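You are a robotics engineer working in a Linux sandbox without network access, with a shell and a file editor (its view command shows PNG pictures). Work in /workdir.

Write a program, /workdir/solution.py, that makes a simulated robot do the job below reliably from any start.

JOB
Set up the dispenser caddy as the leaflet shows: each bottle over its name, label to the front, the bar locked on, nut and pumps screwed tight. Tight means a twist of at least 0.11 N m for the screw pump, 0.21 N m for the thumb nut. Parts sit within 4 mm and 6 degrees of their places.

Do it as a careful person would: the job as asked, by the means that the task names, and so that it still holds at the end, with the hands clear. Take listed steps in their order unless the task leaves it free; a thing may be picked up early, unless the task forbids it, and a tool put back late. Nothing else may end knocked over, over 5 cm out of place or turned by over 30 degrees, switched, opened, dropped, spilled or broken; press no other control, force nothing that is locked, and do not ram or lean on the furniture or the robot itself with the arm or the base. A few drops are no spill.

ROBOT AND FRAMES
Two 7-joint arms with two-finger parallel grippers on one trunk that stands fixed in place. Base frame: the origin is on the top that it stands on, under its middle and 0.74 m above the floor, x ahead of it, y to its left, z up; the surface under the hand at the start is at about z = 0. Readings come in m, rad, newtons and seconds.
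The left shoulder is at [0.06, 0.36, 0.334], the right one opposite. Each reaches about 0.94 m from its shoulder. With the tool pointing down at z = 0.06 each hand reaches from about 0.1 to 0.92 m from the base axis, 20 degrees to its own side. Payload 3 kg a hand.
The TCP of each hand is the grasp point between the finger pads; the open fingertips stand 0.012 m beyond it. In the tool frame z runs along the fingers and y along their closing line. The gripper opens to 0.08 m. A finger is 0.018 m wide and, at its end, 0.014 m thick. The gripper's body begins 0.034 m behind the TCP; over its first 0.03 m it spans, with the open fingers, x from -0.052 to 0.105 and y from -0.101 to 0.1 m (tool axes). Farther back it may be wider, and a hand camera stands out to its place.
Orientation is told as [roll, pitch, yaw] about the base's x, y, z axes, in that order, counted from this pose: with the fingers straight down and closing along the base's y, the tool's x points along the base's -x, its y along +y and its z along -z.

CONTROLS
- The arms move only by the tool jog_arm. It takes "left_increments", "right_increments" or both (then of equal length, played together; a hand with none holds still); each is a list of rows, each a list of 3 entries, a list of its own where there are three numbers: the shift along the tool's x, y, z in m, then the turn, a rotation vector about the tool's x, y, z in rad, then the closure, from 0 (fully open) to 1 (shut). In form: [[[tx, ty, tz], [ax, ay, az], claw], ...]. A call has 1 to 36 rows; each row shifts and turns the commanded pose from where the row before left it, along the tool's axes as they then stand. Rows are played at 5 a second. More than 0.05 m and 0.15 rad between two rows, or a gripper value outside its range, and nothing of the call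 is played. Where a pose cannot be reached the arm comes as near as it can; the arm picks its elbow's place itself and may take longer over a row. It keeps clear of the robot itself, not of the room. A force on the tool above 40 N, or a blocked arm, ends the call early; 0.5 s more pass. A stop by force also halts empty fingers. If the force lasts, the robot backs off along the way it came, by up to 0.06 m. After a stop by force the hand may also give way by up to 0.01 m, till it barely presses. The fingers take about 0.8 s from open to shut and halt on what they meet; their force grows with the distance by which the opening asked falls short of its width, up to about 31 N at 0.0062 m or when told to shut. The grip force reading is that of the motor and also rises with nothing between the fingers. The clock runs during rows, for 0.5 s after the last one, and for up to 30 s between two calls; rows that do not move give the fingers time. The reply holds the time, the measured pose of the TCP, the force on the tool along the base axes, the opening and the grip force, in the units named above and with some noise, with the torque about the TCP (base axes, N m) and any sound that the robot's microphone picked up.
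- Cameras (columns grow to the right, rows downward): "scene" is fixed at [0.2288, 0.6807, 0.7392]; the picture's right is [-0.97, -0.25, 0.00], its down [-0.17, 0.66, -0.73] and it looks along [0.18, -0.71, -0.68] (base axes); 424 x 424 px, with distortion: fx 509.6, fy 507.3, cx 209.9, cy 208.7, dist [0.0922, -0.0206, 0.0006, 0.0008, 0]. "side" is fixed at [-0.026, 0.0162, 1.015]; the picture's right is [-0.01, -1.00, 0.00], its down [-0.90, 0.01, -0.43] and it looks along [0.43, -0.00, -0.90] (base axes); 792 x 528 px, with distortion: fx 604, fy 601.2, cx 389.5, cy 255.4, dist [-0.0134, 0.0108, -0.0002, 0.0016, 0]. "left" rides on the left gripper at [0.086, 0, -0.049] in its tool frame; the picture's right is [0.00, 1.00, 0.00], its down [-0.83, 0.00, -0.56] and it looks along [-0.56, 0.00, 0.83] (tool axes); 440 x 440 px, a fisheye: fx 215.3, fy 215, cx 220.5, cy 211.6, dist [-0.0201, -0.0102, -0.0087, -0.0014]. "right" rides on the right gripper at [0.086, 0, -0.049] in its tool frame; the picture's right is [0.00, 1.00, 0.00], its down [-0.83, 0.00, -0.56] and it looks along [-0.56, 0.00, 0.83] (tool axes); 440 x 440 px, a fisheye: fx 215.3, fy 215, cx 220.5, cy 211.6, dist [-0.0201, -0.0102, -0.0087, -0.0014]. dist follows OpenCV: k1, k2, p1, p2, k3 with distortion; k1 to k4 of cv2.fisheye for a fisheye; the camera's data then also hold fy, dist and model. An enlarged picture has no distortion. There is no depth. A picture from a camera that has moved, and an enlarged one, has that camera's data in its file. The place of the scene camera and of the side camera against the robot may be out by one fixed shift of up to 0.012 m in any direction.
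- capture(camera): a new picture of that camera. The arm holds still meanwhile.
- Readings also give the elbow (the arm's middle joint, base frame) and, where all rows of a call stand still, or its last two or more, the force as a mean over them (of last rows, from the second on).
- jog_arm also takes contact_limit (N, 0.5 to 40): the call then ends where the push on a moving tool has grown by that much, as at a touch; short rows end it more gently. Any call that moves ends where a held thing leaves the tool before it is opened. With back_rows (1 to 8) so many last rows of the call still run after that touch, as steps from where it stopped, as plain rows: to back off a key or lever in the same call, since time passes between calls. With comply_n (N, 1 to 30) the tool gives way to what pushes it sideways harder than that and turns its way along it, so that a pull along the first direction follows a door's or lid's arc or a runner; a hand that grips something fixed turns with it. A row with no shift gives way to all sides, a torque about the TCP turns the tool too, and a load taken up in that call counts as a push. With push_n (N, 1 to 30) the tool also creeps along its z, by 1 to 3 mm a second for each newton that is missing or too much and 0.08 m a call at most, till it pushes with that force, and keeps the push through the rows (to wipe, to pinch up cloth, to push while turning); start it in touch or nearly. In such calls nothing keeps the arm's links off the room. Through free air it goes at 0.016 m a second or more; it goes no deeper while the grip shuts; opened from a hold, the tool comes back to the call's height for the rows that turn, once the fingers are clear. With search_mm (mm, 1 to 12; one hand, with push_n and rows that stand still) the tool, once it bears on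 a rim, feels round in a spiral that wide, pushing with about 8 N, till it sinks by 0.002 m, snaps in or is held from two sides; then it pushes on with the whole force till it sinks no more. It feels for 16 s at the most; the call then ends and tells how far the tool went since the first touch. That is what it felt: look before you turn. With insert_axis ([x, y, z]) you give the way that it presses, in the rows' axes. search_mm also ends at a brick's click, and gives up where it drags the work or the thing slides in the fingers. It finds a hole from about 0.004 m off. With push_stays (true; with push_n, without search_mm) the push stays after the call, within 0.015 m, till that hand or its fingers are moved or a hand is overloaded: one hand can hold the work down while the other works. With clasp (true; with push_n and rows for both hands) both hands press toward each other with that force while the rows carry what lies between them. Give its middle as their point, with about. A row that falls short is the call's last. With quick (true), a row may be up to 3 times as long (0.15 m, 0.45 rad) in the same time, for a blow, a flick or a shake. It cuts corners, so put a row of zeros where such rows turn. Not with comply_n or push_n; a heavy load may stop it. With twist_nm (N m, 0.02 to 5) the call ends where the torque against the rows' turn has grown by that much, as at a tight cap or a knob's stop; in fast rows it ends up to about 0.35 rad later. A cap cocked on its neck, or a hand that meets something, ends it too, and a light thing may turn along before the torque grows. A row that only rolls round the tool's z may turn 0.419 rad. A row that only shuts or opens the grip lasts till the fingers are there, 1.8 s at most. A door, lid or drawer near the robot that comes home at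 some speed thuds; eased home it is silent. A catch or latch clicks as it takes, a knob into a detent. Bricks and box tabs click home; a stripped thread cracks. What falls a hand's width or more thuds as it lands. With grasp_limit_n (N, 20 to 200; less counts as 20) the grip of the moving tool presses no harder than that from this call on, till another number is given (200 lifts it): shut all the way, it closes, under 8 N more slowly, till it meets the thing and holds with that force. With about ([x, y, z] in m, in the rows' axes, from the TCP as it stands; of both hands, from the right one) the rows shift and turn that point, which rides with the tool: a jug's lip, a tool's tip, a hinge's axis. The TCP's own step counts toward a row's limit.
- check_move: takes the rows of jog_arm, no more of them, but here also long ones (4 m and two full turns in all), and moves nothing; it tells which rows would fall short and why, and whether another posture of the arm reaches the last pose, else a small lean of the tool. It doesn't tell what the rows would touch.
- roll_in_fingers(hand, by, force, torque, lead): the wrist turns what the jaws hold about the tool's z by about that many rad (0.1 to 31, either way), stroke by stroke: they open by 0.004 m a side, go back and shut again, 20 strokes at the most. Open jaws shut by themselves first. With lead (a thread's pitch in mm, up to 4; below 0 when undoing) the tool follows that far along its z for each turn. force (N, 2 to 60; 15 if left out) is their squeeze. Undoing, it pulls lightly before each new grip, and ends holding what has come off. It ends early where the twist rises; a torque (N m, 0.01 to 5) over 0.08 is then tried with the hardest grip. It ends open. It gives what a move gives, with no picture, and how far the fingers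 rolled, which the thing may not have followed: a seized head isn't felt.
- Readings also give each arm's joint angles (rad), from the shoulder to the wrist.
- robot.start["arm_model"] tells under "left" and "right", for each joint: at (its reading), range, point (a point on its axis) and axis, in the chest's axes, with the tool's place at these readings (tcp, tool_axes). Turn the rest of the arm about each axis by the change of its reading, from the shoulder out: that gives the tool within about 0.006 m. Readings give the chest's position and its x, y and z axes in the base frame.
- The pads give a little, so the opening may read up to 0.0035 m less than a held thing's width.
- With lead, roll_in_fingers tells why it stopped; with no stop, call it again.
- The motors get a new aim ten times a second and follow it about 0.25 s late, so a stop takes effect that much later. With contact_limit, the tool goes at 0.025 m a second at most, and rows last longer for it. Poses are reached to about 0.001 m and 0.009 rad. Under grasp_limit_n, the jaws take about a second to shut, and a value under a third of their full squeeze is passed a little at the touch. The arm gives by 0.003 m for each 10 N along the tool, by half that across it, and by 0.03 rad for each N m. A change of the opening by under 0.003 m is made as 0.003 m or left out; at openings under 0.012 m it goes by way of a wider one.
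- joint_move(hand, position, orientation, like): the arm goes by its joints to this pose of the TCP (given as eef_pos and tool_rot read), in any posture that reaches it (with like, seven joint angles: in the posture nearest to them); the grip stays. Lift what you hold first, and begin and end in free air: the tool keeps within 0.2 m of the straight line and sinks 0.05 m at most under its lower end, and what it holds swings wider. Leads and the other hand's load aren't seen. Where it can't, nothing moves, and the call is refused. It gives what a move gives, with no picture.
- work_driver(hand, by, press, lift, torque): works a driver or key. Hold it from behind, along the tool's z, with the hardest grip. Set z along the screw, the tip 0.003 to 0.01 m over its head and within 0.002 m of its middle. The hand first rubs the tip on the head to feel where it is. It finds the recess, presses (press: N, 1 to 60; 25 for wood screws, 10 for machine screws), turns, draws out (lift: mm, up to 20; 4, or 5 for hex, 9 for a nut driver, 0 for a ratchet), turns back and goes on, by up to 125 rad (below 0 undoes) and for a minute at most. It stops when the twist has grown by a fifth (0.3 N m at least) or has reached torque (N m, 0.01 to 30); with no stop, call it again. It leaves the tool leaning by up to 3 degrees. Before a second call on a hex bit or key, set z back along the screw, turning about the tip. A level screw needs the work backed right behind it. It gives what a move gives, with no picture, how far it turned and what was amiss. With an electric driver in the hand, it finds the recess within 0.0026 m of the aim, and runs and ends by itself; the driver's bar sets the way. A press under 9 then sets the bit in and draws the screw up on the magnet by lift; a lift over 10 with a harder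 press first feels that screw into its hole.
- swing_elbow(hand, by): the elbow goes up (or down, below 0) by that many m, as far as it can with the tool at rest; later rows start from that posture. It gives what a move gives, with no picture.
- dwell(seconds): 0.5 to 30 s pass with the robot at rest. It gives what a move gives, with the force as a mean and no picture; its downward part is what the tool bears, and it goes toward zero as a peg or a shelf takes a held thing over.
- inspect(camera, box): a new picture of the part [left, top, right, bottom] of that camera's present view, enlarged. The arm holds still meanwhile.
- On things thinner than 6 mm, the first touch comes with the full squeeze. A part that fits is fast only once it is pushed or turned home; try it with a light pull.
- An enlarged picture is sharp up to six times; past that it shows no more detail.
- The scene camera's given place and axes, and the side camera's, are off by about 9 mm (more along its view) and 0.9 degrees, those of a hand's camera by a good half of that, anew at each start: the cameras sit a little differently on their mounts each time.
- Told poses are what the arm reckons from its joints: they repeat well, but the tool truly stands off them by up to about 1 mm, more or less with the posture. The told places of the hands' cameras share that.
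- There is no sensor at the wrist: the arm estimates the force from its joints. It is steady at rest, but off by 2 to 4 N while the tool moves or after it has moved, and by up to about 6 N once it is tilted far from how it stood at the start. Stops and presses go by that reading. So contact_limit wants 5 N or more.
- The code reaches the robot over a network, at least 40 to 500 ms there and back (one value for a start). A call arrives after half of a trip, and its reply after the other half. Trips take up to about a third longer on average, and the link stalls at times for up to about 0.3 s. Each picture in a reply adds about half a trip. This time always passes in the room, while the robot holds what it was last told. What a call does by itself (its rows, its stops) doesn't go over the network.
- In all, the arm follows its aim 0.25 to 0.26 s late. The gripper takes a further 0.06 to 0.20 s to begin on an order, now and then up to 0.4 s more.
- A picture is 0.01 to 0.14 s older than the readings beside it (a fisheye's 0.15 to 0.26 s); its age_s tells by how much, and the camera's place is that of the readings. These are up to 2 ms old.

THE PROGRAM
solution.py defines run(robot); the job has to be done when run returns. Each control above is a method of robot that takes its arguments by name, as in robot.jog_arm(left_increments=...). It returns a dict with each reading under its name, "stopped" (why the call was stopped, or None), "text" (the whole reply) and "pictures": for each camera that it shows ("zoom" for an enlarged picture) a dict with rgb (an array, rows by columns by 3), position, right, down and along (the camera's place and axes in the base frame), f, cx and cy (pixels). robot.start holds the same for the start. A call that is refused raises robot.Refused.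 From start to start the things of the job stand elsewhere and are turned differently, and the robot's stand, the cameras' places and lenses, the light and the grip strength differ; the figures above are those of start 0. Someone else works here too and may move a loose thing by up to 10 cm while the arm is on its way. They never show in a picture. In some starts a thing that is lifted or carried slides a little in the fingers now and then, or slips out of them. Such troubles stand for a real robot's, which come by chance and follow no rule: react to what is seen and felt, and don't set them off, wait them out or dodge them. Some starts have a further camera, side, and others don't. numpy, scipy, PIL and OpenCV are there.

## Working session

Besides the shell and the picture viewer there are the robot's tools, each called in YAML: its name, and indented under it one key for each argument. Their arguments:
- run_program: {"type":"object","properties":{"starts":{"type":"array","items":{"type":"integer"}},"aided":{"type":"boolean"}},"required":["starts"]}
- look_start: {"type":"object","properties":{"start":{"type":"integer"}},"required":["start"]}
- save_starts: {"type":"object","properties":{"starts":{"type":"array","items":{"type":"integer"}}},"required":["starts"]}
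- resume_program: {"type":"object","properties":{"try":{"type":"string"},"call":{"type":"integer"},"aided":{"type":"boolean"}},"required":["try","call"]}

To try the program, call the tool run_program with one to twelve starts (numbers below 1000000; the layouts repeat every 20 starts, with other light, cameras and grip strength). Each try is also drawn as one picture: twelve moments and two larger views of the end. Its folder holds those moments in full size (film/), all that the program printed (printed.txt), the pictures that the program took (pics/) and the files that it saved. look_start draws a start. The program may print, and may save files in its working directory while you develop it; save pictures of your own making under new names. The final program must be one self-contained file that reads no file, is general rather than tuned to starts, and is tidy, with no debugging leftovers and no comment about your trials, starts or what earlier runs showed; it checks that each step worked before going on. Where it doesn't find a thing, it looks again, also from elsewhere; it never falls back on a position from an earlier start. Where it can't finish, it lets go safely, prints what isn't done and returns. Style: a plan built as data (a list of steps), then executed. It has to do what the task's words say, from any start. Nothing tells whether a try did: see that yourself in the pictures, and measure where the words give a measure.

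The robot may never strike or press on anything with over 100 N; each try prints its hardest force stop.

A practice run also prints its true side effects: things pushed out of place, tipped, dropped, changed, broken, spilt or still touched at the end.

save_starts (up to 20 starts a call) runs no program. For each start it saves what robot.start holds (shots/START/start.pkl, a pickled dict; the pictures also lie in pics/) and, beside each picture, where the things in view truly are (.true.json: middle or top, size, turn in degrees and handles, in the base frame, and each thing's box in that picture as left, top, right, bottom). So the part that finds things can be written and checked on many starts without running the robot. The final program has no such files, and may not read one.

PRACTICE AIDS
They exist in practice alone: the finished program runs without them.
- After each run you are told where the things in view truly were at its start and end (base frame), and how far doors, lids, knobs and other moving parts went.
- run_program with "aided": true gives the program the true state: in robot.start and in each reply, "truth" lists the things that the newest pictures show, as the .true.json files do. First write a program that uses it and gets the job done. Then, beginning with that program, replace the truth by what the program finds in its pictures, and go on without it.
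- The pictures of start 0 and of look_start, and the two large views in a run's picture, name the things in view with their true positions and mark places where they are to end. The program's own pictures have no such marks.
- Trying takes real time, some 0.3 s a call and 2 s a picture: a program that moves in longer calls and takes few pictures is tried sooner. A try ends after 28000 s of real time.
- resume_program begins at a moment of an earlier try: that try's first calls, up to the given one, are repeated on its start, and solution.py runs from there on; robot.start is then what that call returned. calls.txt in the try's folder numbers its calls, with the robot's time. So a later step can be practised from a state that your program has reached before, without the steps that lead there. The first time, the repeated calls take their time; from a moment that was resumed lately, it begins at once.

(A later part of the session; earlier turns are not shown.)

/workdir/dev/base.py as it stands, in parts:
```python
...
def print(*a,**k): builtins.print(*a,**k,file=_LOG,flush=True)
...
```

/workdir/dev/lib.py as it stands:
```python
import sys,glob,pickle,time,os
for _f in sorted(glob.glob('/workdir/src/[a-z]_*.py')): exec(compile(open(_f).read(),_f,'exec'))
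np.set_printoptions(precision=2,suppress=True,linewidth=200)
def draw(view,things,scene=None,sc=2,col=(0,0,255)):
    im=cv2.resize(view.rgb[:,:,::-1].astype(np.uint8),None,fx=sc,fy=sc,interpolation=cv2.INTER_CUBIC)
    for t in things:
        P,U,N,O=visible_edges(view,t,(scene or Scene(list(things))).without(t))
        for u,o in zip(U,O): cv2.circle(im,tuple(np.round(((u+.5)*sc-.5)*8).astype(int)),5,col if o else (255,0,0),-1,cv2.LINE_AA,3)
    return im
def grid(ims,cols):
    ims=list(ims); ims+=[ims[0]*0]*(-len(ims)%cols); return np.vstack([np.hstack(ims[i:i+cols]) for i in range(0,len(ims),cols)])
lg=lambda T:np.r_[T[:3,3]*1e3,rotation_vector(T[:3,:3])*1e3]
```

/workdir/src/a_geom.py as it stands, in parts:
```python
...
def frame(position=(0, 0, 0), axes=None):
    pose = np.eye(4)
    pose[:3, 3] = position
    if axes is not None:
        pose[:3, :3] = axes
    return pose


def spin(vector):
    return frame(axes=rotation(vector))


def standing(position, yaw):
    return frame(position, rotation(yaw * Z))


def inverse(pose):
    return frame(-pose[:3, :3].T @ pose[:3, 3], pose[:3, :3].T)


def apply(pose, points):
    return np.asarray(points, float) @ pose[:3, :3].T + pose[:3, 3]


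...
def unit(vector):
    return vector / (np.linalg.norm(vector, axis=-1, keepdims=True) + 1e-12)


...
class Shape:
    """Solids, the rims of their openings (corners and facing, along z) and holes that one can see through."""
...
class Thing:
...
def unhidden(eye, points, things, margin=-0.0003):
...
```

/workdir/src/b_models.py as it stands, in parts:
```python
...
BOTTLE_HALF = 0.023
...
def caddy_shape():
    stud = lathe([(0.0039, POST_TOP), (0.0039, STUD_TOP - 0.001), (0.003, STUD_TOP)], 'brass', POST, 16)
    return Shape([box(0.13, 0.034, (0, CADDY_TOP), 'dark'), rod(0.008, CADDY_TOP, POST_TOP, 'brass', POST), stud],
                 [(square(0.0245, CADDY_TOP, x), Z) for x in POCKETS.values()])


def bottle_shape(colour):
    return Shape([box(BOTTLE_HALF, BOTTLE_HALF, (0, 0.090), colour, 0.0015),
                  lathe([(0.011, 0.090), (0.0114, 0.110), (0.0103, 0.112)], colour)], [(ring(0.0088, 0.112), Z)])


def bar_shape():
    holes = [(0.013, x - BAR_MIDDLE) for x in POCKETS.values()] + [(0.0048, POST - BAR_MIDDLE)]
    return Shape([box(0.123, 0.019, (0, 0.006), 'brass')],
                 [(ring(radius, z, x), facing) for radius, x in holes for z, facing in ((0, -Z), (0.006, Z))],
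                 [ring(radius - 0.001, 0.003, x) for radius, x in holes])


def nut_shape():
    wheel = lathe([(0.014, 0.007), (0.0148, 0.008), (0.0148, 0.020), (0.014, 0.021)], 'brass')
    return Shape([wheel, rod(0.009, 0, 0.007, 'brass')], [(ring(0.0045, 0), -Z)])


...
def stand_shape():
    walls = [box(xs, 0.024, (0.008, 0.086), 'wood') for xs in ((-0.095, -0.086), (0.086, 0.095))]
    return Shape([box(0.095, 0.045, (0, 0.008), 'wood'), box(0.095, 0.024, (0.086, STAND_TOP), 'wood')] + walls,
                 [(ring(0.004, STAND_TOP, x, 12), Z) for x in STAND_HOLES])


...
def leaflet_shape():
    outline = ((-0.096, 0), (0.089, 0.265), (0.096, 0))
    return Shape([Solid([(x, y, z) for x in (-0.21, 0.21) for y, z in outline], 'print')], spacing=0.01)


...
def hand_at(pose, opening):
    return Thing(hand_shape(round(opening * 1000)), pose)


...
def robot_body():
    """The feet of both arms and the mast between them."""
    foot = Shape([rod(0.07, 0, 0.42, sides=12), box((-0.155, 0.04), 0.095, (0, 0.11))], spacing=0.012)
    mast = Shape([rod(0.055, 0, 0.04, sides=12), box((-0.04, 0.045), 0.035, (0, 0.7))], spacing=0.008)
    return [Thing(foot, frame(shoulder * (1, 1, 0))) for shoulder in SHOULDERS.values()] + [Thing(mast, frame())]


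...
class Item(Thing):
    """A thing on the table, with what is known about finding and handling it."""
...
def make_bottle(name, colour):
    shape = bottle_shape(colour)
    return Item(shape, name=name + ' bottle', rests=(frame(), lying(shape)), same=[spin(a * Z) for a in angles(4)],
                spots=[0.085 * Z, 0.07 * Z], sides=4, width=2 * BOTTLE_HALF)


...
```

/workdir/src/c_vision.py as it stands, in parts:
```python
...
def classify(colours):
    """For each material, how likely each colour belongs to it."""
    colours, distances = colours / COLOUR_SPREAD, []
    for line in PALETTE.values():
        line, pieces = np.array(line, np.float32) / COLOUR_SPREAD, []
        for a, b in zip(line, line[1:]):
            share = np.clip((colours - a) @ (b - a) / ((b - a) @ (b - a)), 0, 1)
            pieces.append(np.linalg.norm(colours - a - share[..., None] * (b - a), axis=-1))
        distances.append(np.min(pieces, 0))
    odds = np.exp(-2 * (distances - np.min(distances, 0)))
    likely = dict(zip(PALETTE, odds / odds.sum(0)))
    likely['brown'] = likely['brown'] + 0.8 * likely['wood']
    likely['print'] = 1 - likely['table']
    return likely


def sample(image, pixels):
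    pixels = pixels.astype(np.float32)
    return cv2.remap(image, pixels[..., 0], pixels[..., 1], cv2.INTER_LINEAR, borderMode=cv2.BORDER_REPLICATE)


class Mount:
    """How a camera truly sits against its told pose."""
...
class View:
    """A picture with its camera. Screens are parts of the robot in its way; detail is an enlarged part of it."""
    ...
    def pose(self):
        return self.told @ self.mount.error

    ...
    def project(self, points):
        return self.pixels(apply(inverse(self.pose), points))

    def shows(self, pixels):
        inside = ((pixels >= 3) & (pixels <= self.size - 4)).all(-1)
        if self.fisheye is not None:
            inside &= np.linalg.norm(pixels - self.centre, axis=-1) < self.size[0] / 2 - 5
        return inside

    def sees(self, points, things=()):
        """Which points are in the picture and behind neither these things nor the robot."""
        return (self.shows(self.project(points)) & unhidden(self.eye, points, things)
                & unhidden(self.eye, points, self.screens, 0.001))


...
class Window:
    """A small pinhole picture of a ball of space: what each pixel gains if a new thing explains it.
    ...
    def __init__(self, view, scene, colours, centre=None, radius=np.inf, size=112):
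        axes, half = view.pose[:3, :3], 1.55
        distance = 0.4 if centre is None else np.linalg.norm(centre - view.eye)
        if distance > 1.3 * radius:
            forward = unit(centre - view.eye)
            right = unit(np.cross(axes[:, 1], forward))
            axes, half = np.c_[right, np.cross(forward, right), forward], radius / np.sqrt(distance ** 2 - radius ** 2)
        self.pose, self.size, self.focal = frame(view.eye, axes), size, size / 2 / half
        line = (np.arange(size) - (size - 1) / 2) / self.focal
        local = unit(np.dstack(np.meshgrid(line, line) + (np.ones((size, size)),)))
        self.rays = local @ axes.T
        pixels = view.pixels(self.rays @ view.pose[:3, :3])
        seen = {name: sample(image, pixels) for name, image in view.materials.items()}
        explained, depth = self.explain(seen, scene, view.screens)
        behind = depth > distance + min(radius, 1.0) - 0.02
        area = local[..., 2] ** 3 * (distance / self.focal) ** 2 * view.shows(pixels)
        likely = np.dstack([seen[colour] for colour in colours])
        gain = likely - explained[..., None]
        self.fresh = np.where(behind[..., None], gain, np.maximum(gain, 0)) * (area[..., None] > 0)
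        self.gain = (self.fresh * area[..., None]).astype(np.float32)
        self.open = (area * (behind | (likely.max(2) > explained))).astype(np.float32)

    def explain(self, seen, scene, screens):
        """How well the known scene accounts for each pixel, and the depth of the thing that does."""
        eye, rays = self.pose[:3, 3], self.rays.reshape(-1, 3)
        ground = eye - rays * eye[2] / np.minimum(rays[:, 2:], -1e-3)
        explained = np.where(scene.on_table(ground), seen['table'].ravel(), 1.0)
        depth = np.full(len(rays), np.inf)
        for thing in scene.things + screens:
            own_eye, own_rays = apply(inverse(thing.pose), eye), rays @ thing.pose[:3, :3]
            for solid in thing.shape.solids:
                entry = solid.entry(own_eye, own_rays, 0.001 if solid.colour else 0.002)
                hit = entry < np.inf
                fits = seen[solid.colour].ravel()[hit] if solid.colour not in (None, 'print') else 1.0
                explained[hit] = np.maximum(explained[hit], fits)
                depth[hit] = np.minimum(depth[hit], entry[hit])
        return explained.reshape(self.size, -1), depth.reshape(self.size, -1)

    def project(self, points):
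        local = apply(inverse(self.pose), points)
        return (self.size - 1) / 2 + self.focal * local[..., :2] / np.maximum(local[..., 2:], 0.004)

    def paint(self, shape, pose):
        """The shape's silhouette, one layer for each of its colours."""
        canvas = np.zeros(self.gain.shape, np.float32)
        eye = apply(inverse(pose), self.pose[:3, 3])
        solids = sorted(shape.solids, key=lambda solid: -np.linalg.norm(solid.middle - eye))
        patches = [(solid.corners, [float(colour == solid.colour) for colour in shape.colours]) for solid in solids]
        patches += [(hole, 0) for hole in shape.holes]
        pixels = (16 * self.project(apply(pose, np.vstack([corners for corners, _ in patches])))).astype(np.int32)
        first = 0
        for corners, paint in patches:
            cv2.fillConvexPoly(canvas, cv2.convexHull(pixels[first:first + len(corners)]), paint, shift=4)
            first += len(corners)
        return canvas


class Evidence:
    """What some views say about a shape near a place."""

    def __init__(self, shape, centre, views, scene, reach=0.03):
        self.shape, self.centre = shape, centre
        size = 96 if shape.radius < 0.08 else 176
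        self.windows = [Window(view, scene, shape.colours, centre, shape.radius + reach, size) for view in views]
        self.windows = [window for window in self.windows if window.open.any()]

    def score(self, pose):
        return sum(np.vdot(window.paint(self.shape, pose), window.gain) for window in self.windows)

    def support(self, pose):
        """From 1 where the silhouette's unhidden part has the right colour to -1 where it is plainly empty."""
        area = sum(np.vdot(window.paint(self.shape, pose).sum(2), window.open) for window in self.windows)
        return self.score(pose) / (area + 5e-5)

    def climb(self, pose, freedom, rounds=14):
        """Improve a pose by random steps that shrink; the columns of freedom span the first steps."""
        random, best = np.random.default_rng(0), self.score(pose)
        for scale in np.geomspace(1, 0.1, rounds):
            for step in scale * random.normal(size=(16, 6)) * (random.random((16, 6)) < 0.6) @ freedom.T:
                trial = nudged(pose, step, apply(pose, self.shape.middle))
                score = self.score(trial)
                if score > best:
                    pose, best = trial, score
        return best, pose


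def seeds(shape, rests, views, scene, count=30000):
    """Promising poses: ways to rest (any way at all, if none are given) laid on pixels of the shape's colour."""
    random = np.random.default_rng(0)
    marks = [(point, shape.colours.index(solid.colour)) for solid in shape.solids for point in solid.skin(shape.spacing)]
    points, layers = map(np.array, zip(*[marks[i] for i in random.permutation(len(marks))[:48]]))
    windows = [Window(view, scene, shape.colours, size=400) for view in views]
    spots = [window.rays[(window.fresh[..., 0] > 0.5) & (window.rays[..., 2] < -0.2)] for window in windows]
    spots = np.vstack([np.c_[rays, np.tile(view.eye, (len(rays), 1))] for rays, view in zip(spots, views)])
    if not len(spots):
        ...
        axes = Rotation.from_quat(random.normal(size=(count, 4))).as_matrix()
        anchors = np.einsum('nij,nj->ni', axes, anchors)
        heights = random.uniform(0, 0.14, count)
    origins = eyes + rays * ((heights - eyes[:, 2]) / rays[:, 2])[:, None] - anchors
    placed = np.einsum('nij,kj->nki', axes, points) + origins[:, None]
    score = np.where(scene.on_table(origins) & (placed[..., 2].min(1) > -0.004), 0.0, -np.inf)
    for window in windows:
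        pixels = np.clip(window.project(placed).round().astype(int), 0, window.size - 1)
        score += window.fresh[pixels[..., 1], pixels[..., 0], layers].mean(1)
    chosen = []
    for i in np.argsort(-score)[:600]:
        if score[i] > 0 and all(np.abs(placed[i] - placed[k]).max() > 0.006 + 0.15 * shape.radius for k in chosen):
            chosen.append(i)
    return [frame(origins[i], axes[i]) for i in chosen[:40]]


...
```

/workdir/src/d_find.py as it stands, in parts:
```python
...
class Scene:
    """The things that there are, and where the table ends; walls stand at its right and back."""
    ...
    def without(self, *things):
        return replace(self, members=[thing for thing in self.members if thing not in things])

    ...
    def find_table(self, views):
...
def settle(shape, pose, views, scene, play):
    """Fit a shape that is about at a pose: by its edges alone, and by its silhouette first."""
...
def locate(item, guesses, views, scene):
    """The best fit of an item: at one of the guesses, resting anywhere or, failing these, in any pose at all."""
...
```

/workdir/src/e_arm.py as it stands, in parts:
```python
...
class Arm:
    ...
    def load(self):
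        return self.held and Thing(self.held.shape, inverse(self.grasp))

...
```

View /workdir/v/b.png

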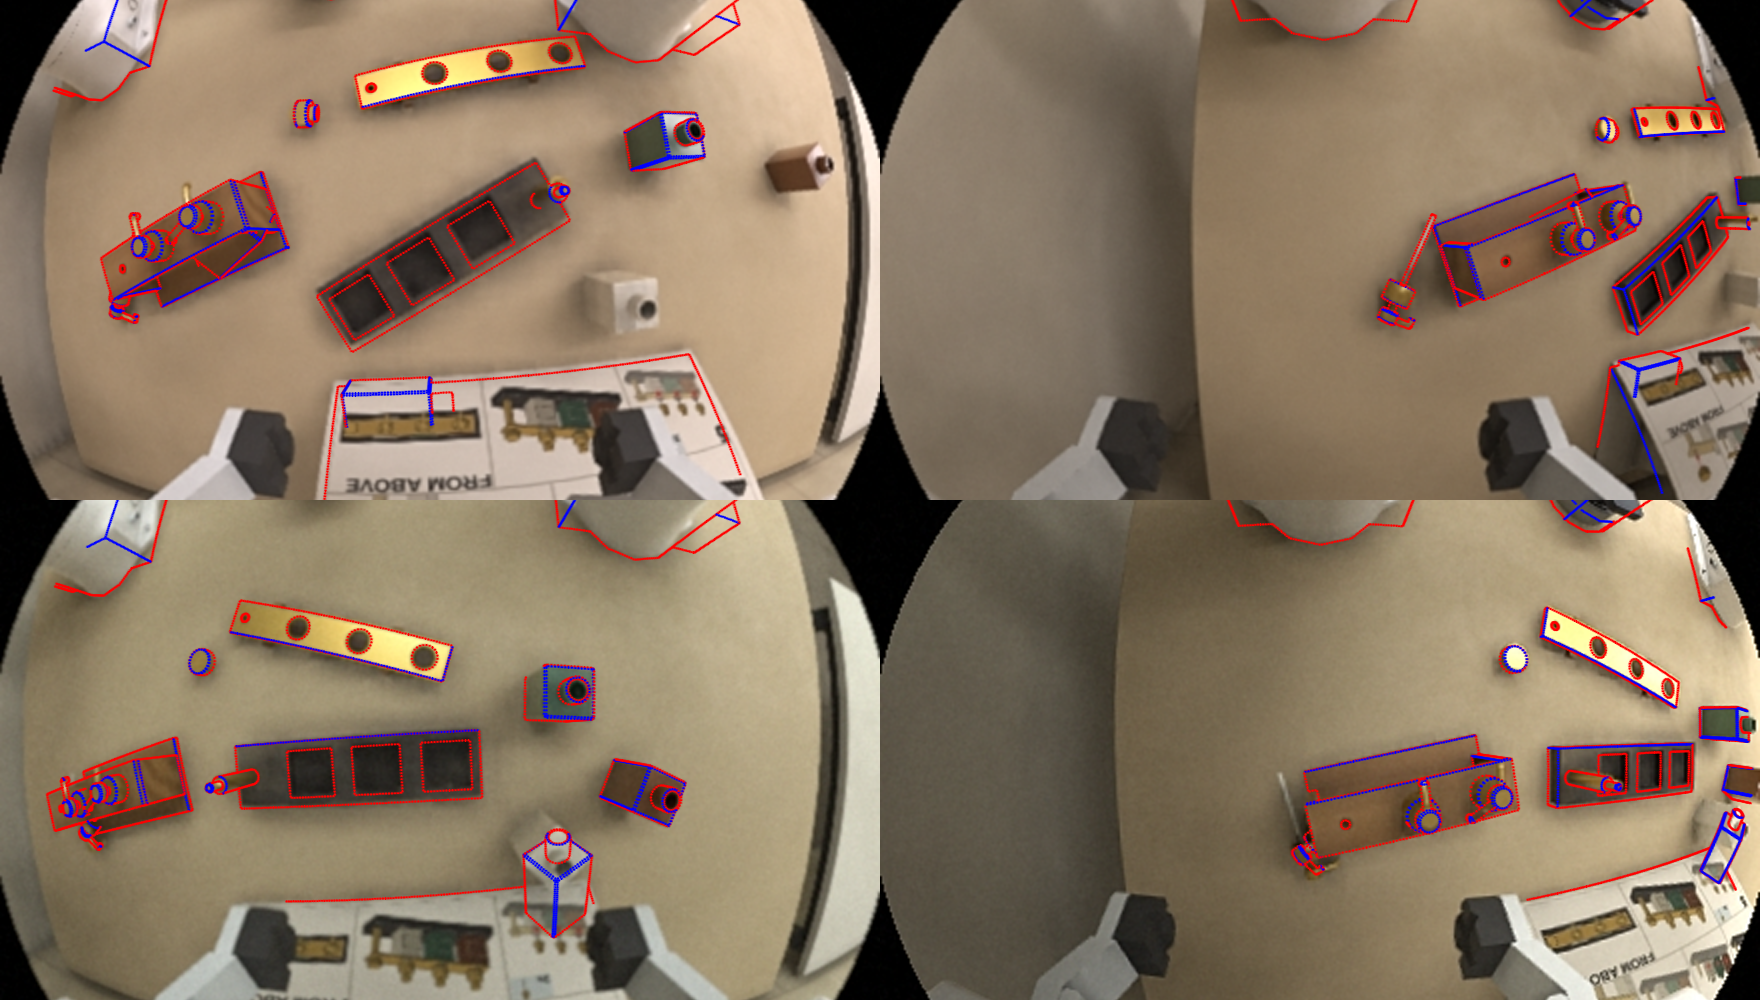

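View /workdir/v/a.png

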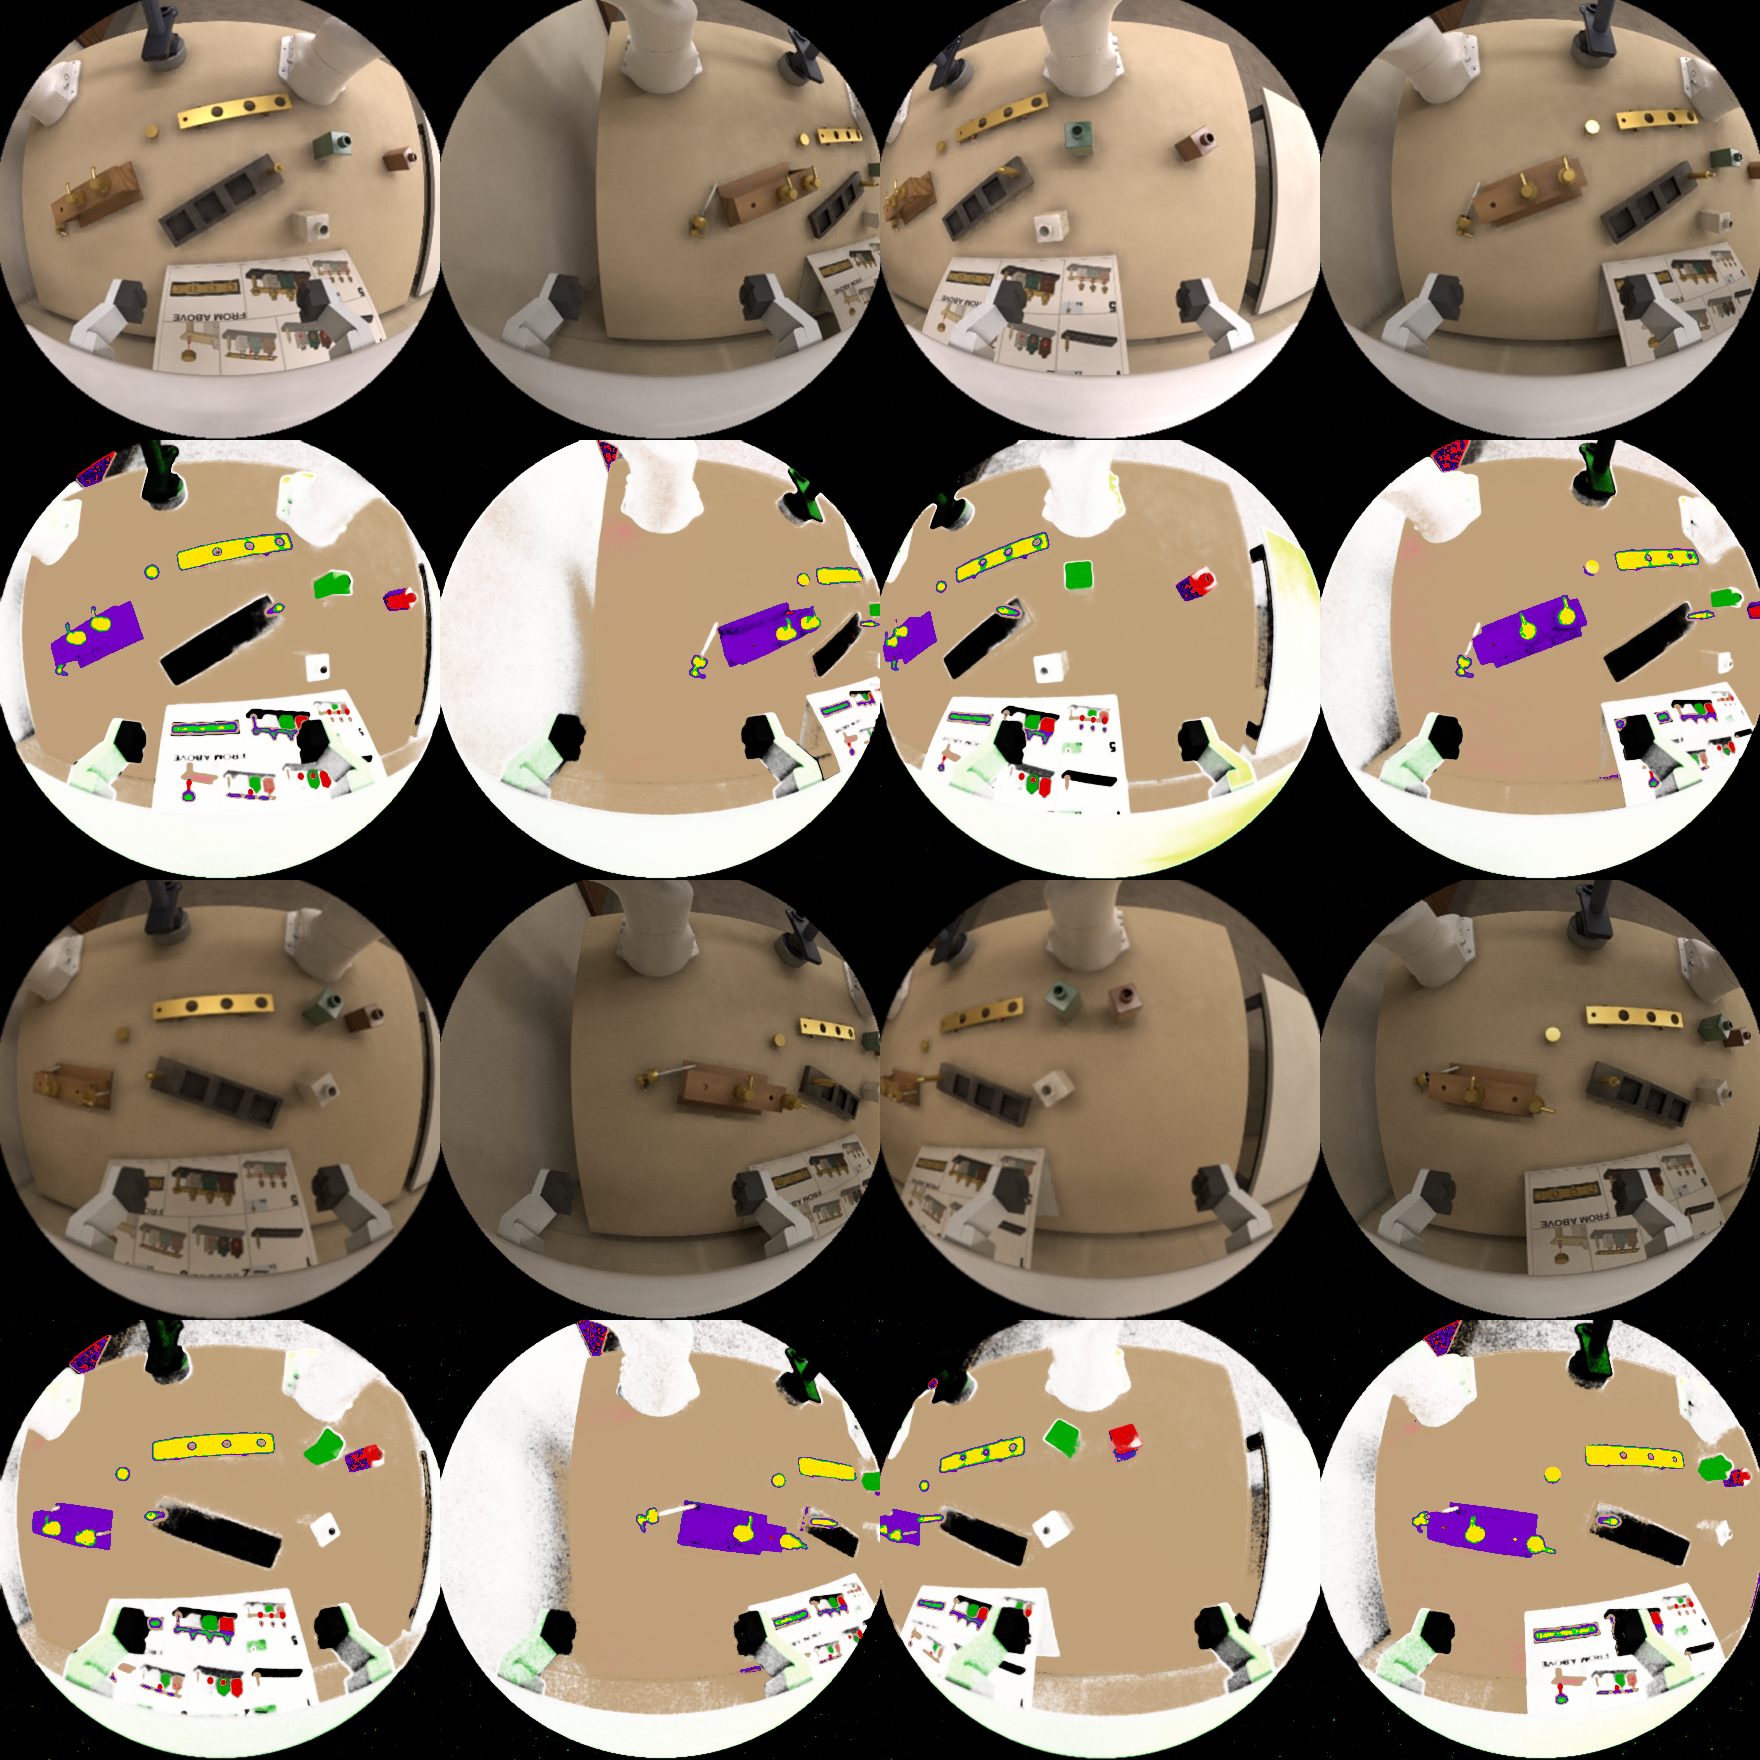

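```bash
cd /workdir/dev && cat > t4.py <<'E'
from lib import *
MT=pickle.load(open('mounts.pkl','rb'))
s=10
L=pickle.load(open(glob.glob(f'/workdir/runs/00[68]_start{s}/log.pkl')[0],'rb')); M={h:Mount() for h in('left','right')}
for h in M: M[h].error=MT[s][h]
views=[View(i['pic'],M[i['hand']],[hand_at(frame(*i['pose']),i['width'])]) for i in L['items'] if i['tag']=='survey']
K=[Item(leaflet_shape()),Item(caddy_shape()),Item(stand_shape())]
sc=Scene(robot_body()+K); sc.find_table(views)
for t in K: t.pose=locate(t,[],views,sc.without(t)).pose
ims=[]
for c in ('brown','white'):
    b=make_bottle('x',c)
    S=seeds(b.shape,b.rests,views,sc)
    print(c,[ (apply(p,b.shape.middle)*100).round().astype(int).tolist() for p in S[:20]])
    for v in views:
        w=Window(v,sc,[c],size=400); ims.append((127+127*w.fresh[...,0]).clip(0,255).astype(np.uint8))
cv2.imwrite('/workdir/v/a.png',grid(ims,4))
E
python3 t4.py
```

```text
brown [[32, 20, 2], [32, 19, 2], [32, 19, 2], [37, -20, 6], [33, -9, 6], [36, -17, 2], [32, -9, 6], [34, -11, 2], [37, -21, 6], [32, -10, 6], [37, -20, 6], [33, -11, 2], [33, 19, 2], [32, -10, 2], [37, -20, 6], [33, -9, 6], [7, 30, 2], [32, -7, 6], [36, -19, 6], [33, -12, 2]]
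white [[41, 30, 6], [41, 31, 6], [55, 4, 6], [41, 31, 6], [41, 31, 6], [56, 3, 6], [54, 42, 6], [55, 4, 6], [53, 41, 6], [54, 5, 6], [57, 3, 6], [53, 40, 6], [51, 38, 6], [54, 41, 6], [56, 3, 6], [54, 5, 6], [53, 42, 6], [54, 4, 6], [40, 30, 6], [53, 5, 6]]
```

View /workdir/v/a.png

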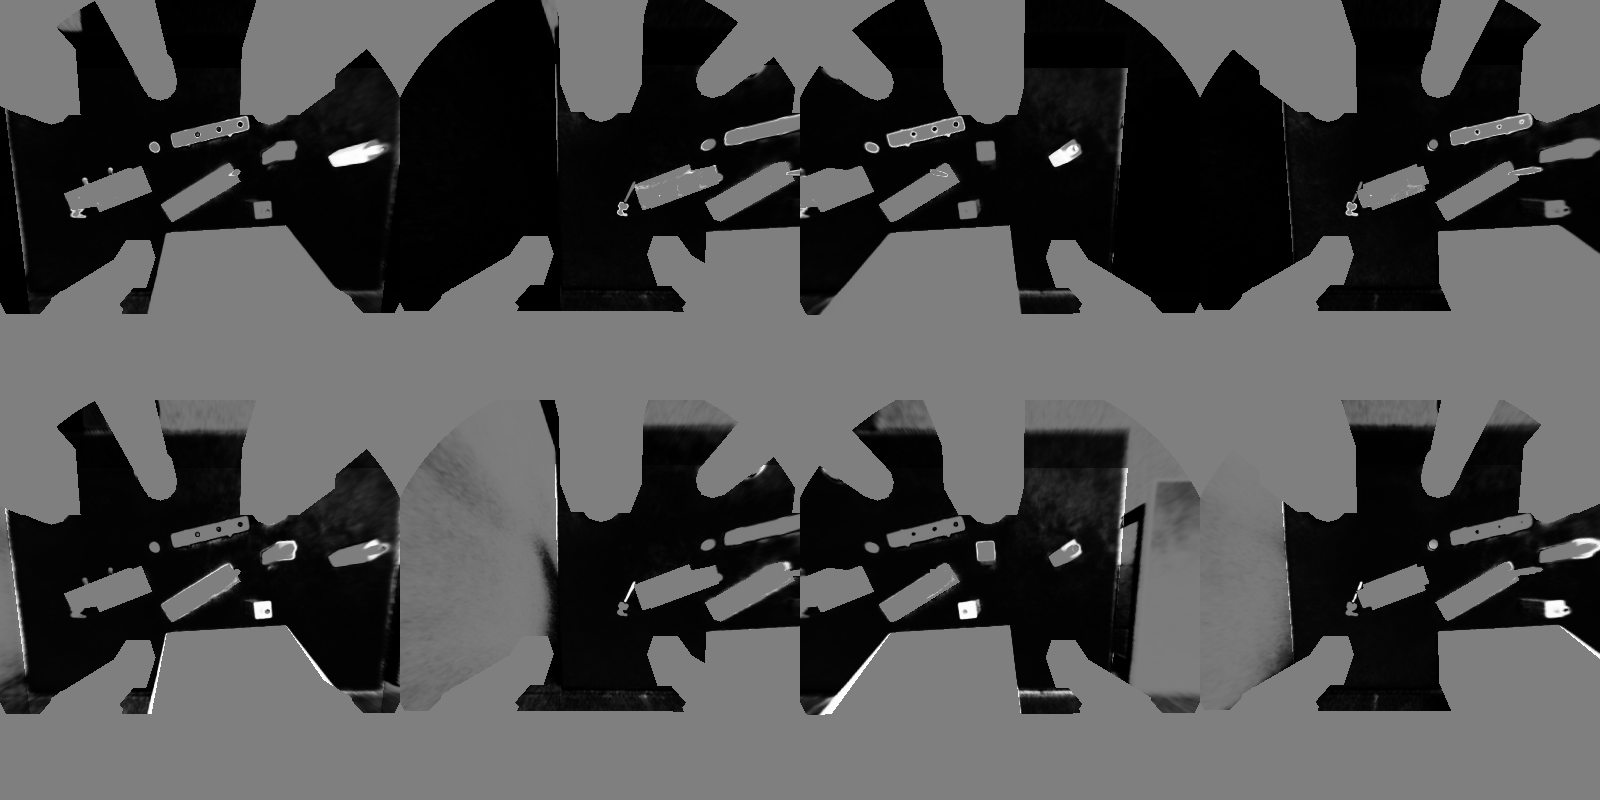

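```bash
cd /workdir/dev && cat >> t4.py <<'E'
p=S[0]; e=Evidence(b.shape,apply(p,b.shape.middle),views,sc)
print([np.vdot(w.paint(b.shape,p),w.gain)*1e4 for w in e.windows])
p=e.climb(p,RESTING)[1]; print(p[:3,3],[np.vdot(w.paint(b.shape,p),w.gain)*1e4 for w in e.windows])
ims=[cv2.resize(np.dstack([(127+127*w.fresh[...,0]).clip(0,255)]*2+[255*w.paint(b.shape,p)[...,0]]).astype(np.uint8),None,fx=3,fy=3) for w in e.windows]
cv2.imwrite('/workdir/v/a.png',grid(ims,4))
f=settle(b.shape,p,views,sc,RESTING); print(f.pose[:3,3],f.score*1e4,f.support,f.outline)
E
python3 t4.py | tail -3
```

```text
[np.float32(3.527089), np.float32(-27.806673), np.float32(20.44457), np.float32(-12.205944)]
[ 0.4   0.31 -0.  ] [np.float32(7.62353), np.float32(-24.845451), np.float32(19.828823), np.float32(-8.399272)]
[ 0.4   0.31 -0.  ] -11.37155 -0.06908025 0.6914597709561194
```

View /workdir/v/a.png

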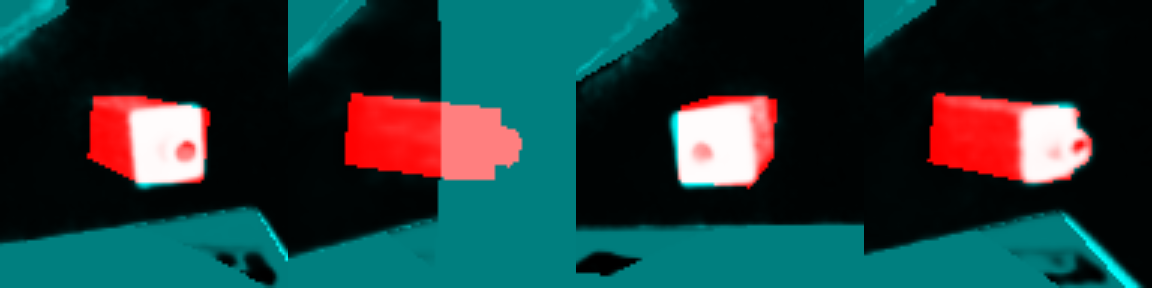

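```bash
cd /workdir/dev && cat > col2.py <<'E'
from lib import *
MT=pickle.load(open('mounts.pkl','rb'))
def feats(v):
    logs=np.log(cv2.GaussianBlur(v.rgb,(0,0),0.7)+6)
    c=np.dstack([logs[...,0]-logs[...,1],logs[...,2]-logs[...,1],logs.mean(2)])
    t=sample(c,v.project(TABLE_POINTS[v.sees(TABLE_POINTS)])[None])[0]
    al=np.abs(t[:,:2]-np.median(t[:,:2],0)).sum(1)
    return c-np.median(t[al<=np.median(al)],0)
D={}
for s in (0,2,4,10,14,15,16,17,19):
    L=pickle.load(open(glob.glob(f'/workdir/runs/00[68]_start{s}/log.pkl')[0],'rb')); M={h:Mount() for h in('left','right')}
    for h in M: M[h].error=MT[s][h]
    views=[View(i['pic'],M[i['hand']],[hand_at(frame(*i['pose']),i['width'])]) for i in L['items'] if i['tag']=='survey']
    T={t['name']:t for t in L['start']['truth']}
    def mk(n,sh): t=T[n]; P=standing((0,0,0),np.radians(t['yaw'])); P[:3,3]=t['centre']-apply(P,sh.middle); return Thing(sh,P)
    th={c:mk(n+' bottle',bottle_shape(c)) for n,c in (('shampoo','brown'),('conditioner','green'),('body wash','white'))}
    o=[mk('dispenser caddy',caddy_shape()),mk('pump stand',stand_shape()),mk('leaflet',leaflet_shape()),mk('locking bar',bar_shape()),mk('thumb nut',nut_shape())]+robot_body()
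    for v in views:
        F=feats(v)
        P=TABLE_POINTS[::7]; P=P[v.shows(v.project(P))&unhidden(v.eye,P,list(th.values())+o+v.screens,.01)&(P[:,1]>-.3)]
        D.setdefault('table',[]).append(sample(F,v.project(P)[None])[0])
        for c,t in th.items():
            for k in range(4):
                Q=t.pose@spin(k*QUARTER*Z); P=apply(Q,[(x,-.0232,z) for x in(-.012,0,.012) for z in (.015,.03,.045,.06,.075)])
                if -Q[:3,1]@unit(v.eye-P.mean(0))<.3: continue
                P=P[v.sees(P,[x for x in th.values() if x is not t]+o)]
                if len(P): D.setdefault(c,[]).append(sample(F,v.project(P)[None])[0])
            P=apply(t.pose,[(x,y,.0902) for x in(-.016,.016) for y in(-.016,.016)]); P=P[v.sees(P,th.values())]
            if len(P): D.setdefault(c+'top',[]).append(sample(F,v.project(P)[None])[0])
D={k:np.vstack(v) for k,v in D.items()}
im=np.full((700,1400,3),255,np.uint8); C={'table':(120,160,190),'brown':(0,0,160),'green':(0,130,0),'white':(255,0,0),'browntop':(0,0,255),'greentop':(0,255,0),'whitetop':(255,200,0)}
for k,c in C.items():
    for p in D[k]:
        cv2.circle(im,(int(350+p[0]*1200),int(350-p[1]*1200)),1,c,-1); cv2.circle(im,(int(1150+p[2]*280),int(350-p[1]*1200)),1,c,-1)
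    print(k,np.percentile(D[k],[5,50,95],axis=0).T.round(3).tolist())
cv2.imwrite('/workdir/v/a.png',im)
E
python3 col2.py
```

```text
table [[-0.017, -0.002, 0.011], [-0.014, 0.003, 0.028], [-0.166, 0.024, 0.206]]
brown [[0.079, 0.203, 0.268], [-0.257, -0.167, -0.058], [-1.126, -0.869, -0.603]]
green [[-0.232, -0.184, -0.105], [-0.122, -0.092, -0.044], [-1.013, -0.825, -0.551]]
white [[-0.04, -0.016, 0.001], [-0.002, 0.025, 0.072], [-0.461, -0.209, 0.08]]
browntop [[-0.038, 0.084, 0.261], [-0.153, 0.067, 0.17], [-0.783, -0.266, 0.341]]
greentop [[-0.332, -0.232, -0.138], [0.016, 0.086, 0.172], [-0.594, -0.274, 0.279]]
whitetop [[-0.083, -0.067, -0.037], [0.071, 0.123, 0.144], [0.016, 0.202, 0.342]]
```

View /workdir/v/a.png

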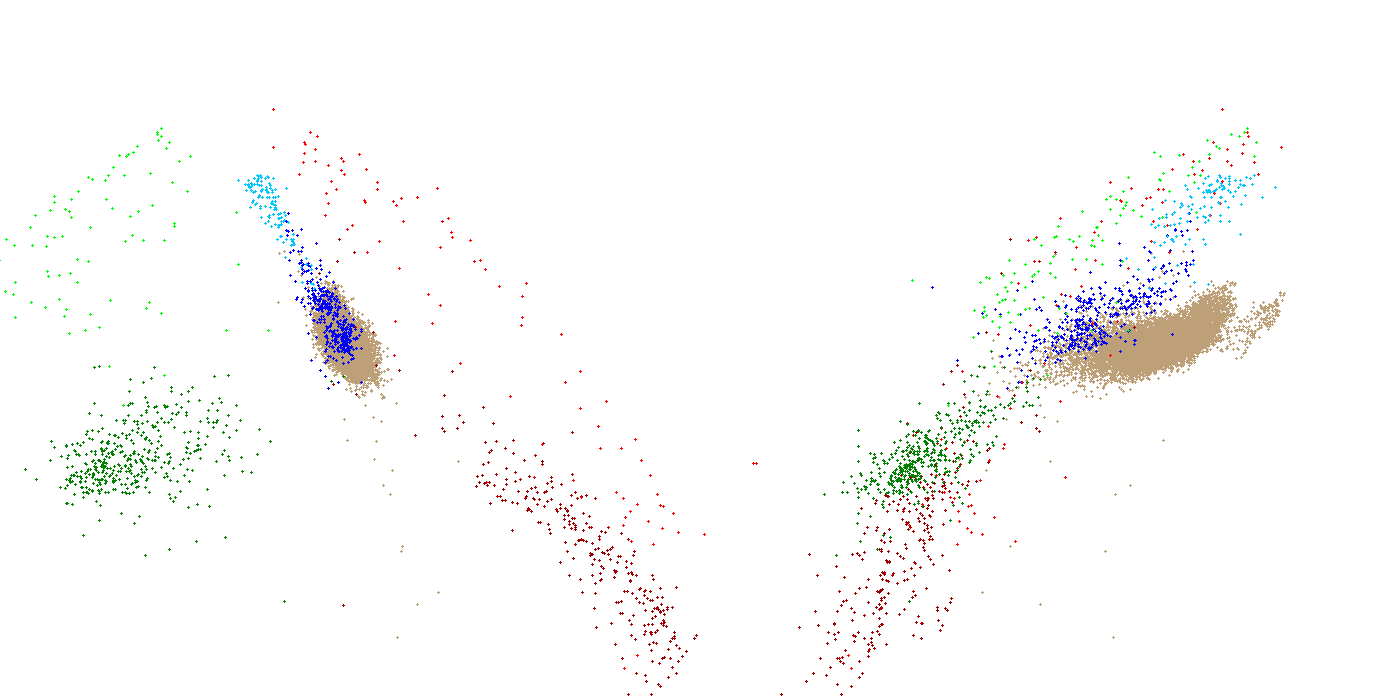

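```bash
cd /workdir && python3 - <<'E'
p='src/c_vision.py'; s=open(p).read()
s=s.replace("    likely['print'] = 1","    likely['pale'] = likely['white'] + 0.87 * likely['table']\n    likely['print'] = 1")
a=s.index("        behind = depth > distance"); b=s.index("    def explain(")
s=s[:a]+'''        inside = np.clip((view.size[0] / 2 - 5 - np.linalg.norm(pixels - view.centre, axis=-1)) / 25, 0, 1)
        inside[[0, -1]] = inside[:, [0, -1]] = 0
        self.fresh = (np.dstack([seen[colour] for colour in colours]) - explained[..., None]) * inside[..., None]
        area = (local[..., 2:] ** 3 * 0.3 * distance / self.focal ** 2).astype(np.float32)
        self.gain, self.area = (self.fresh * area).astype(np.float32), area * inside[..., None]
        self.limit = np.where(self.fresh > 0, np.inf, depth[..., None]).astype(np.float32)

'''+s[b:]
a=s.index("    def paint("); b=s.index("class Evidence")
s=s[:a]+'''    def paint(self, shape, pose):
        """The shape's silhouette as far as known things do not hide it, one layer for each of its colours."""
        eye, patches = apply(inverse(pose), self.pose[:3, 3]), []
        for depth, solid in sorted(((np.linalg.norm(s.middle - eye), s) for s in shape.solids), key=lambda r: -r[0]):
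            depth += 0.5 * solid.radius
            patches.append((solid.corners, solid.colour, depth))
            if solid.colour == 'pale':
                heights = solid.corners @ pose[2, :3]
                patches.append((solid.corners[heights > heights.max() - 0.006], 'white', depth))
        patches += [(hole, None, 0) for hole in shape.holes]
        pixels = (16 * self.project(apply(pose, np.vstack([patch[0] for patch in patches])))).astype(np.int32)
        canvas, first = np.zeros(self.gain.shape, np.float32), 0
        for corners, colour, depth in patches:
            paint = [depth * (colour == layer) for layer in shape.colours]
            cv2.fillConvexPoly(canvas, cv2.convexHull(pixels[first:first + len(corners)]), paint, shift=4)
            first += len(corners)
        return (canvas > 0) & (canvas < self.limit)


'''+s[b:]
s=s.replace("if window.open.any()]","if window.area.any()]")
s=s.replace("return sum(np.vdot(window.paint(self.shape, pose), window.gain) for window in self.windows)","return sum(window.gain[window.paint(self.shape, pose)].sum() for window in self.windows)")
s=s.replace("sum(np.vdot(window.paint(self.shape, pose).sum(2), window.open) for window in self.windows)","sum(window.area[window.paint(self.shape, pose).any(2)].sum() for window in self.windows)")
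s=s.replace('''        score += window.fresh[pixels[..., 1], pixels[..., 0], layers].mean(1)
''','''        spot = pixels[..., 1], pixels[..., 0], layers
        shown = np.linalg.norm(placed - window.pose[:3, 3], axis=2) + 0.01 < window.limit[spot]
        score += (window.fresh[spot] * shown).mean(1)
''')
s=s.replace("count=30000","count=20000")
open(p,'w').write(s)
p='src/b_models.py'; s=open(p).read()
s=s.replace("""    return Shape([box(BOTTLE_HALF, BOTTLE_HALF, (0, 0.090), colour, 0.0015),""","""    \"\"\"The upright faces of a white bottle take on the colour of the table: they count as pale.\"\"\"
    return Shape([box(BOTTLE_HALF, BOTTLE_HALF, (0, 0.090), 'pale' if colour == 'white' else colour, 0.0015),""")
open(p,'w').write(s)
E
cd dev; export OMP_NUM_THREADS=1 OPENBLAS_NUM_THREADS=1; (python3 t1.py 2 0 17 > /tmp/a.txt 2>&1 & python3 t1.py 14 10 19 > /tmp/b.txt 2>&1; wait); cat /tmp/a.txt /tmp/b.txt | grep -vE "leaflet|caddy|stand|bar|^    0|condi"
```

```text
start 2 walls 0.698 -0.602 0.804
  shampoo bottle       44.8 0.61 0.77 [-0.15 -1.15 -0.  ] 1.9 0.0 2.3 
  body wash bottle     41.1 0.46 0.69 [-0.11 -2.12  0.  ] -1.9 0.0 5.0 
  screw pump           12.6 0.44 0.69 [-0.84 -1.43 -0.5 ] -0.9 0.0 3.6 [0.   0.   1.   0.09]
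  screw pump           12.2 0.44 0.68 [-1.31 -0.44 -0.5 ] 0.8 0.0 6.3 [0.   0.   1.   0.09]
  screw pump            7.2 0.26 0.84 [-2.62  0.33  0.44] 0.6 90.0 6.2 [0.92 0.39 0.   0.02]
  thumb nut             6.6 0.44 0.76 [-2.74 -2.52  3.8 ] -133.2 90.0 2.5 
start 0 walls 0.694 -0.602 0.776
  shampoo bottle       39.9 0.46 0.73 [ 0.24 -1.39  0.  ] -2.7 0.0 2.0 
  body wash bottle     53.0 0.58 0.79 [-0.05 -1.99  0.  ] 90.2 0.0 2.4 
  screw pump           14.1 0.50 0.80 [-1.06 -2.24 -0.5 ] -1.2 0.0 3.8 [0.   0.   1.   0.09]
  screw pump           12.7 0.53 0.88 [ 1.02 -2.86  0.64] -20.3 97.0 3.8 [ 0.95  0.29 -0.12  0.02]
  screw pump            6.2 0.30 0.80 [-0.59 -2.15  0.44] -0.6 90.0 4.0 [0.92 0.39 0.   0.02]
  thumb nut            13.9 0.73 0.93 [-0.23 -2.   -0.5 ] 19.6 0.0 2.3 
start 17 walls 0.782 -0.566 0.828
  shampoo bottle       31.3 0.50 0.84 [-3.11  9.03  8.82] 90.6 8.0 2.0 
  body wash bottle     41.8 0.46 0.58 [-0.74  4.75  0.  ] -178.1 0.0 4.9 
  screw pump           16.4 0.61 0.66 [ -2.81  -4.13 -10.74] -6.4 3.0 6.9 [0.05 0.01 1.   0.08]
  screw pump           13.7 0.48 0.60 [ 0.79 -1.54 -0.5 ] -0.4 0.0 6.8 [0.   0.   1.   0.09]
  screw pump           10.8 0.48 0.84 [ 0.08 -2.16  0.44] -0.3 90.0 3.8 [0.92 0.39 0.   0.02]
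  thumb nut            11.0 0.59 0.78 [-8.54  4.66 -6.13] 42.1 43.0 4.5 
start 14 walls 0.706 -0.594 0.784
  shampoo bottle       60.1 0.73 0.81 [-3.95  1.27  0.  ] -179.8 0.0 2.0 
  body wash bottle     52.7 0.54 0.80 [-3.93  1.41 -0.  ] 179.5 0.0 2.4 
  screw pump           16.2 0.86 0.64 [  5.03 -36.18   5.85] -101.0 88.0 6.5 [0.56 0.83 0.03 0.09]
  screw pump           11.0 0.40 0.75 [-3.    2.26 -0.5 ] -4.7 0.0 3.8 [0.   0.   1.   0.09]
  screw pump            5.4 0.45 0.77 [ 2.55 43.4  -1.56] -67.2 90.0 3.6 [0.92 0.39 0.   0.02]
  thumb nut            11.0 0.60 0.88 [-2.41  0.8  -0.5 ] 52.6 0.0 2.3 
start 10 walls 0.806 -0.502 0.828
  shampoo bottle       31.9 0.60 0.86 [-4.37  1.25 -0.  ] -1.9 0.0 2.0 
  body wash bottle     41.2 0.48 0.69 [-3.39 -0.13  0.  ] 90.1 0.0 2.4 
  screw pump           14.7 0.45 0.79 [-2.36 -0.43 -0.5 ] 2.8 0.0 3.7 [0.   0.   1.   0.09]
  screw pump           14.0 0.46 0.81 [-2.77 -0.2  -0.5 ] -0.5 0.0 4.0 [0.   0.   1.   0.09]
  screw pump           11.8 0.40 0.83 [-3.33  0.14  0.44] 0.2 90.0 4.0 [0.92 0.39 0.   0.02]
  thumb nut            10.9 0.63 0.79 [-2.2  -2.66  3.8 ] -84.1 90.0 2.6 
start 19 walls 0.674 -0.642 0.804
  shampoo bottle       43.9 0.67 0.73 [2.79 9.52 0.  ] -95.5 0.0 2.1 
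  body wash bottle     51.6 0.51 0.63 [ 4.58  6.09 -0.  ] 89.2 0.0 5.2 
  screw pump           11.6 0.41 0.66 [18.92 -5.01 -0.5 ] 143.6 0.0 6.5 [0.   0.   1.   0.09]
  screw pump           12.1 0.54 0.70 [ 2.75 -2.54 -5.22] -1.1 2.0 6.6 [0.02 0.02 1.   0.09]
  screw pump            4.6 0.26 0.76 [-0.45 -1.62  0.44] -0.4 90.0 3.9 [0.92 0.39 0.   0.02]
  thumb nut             6.1 0.44 0.84 [-0.1  -0.66  3.8 ] -121.8 90.0 2.3 
```

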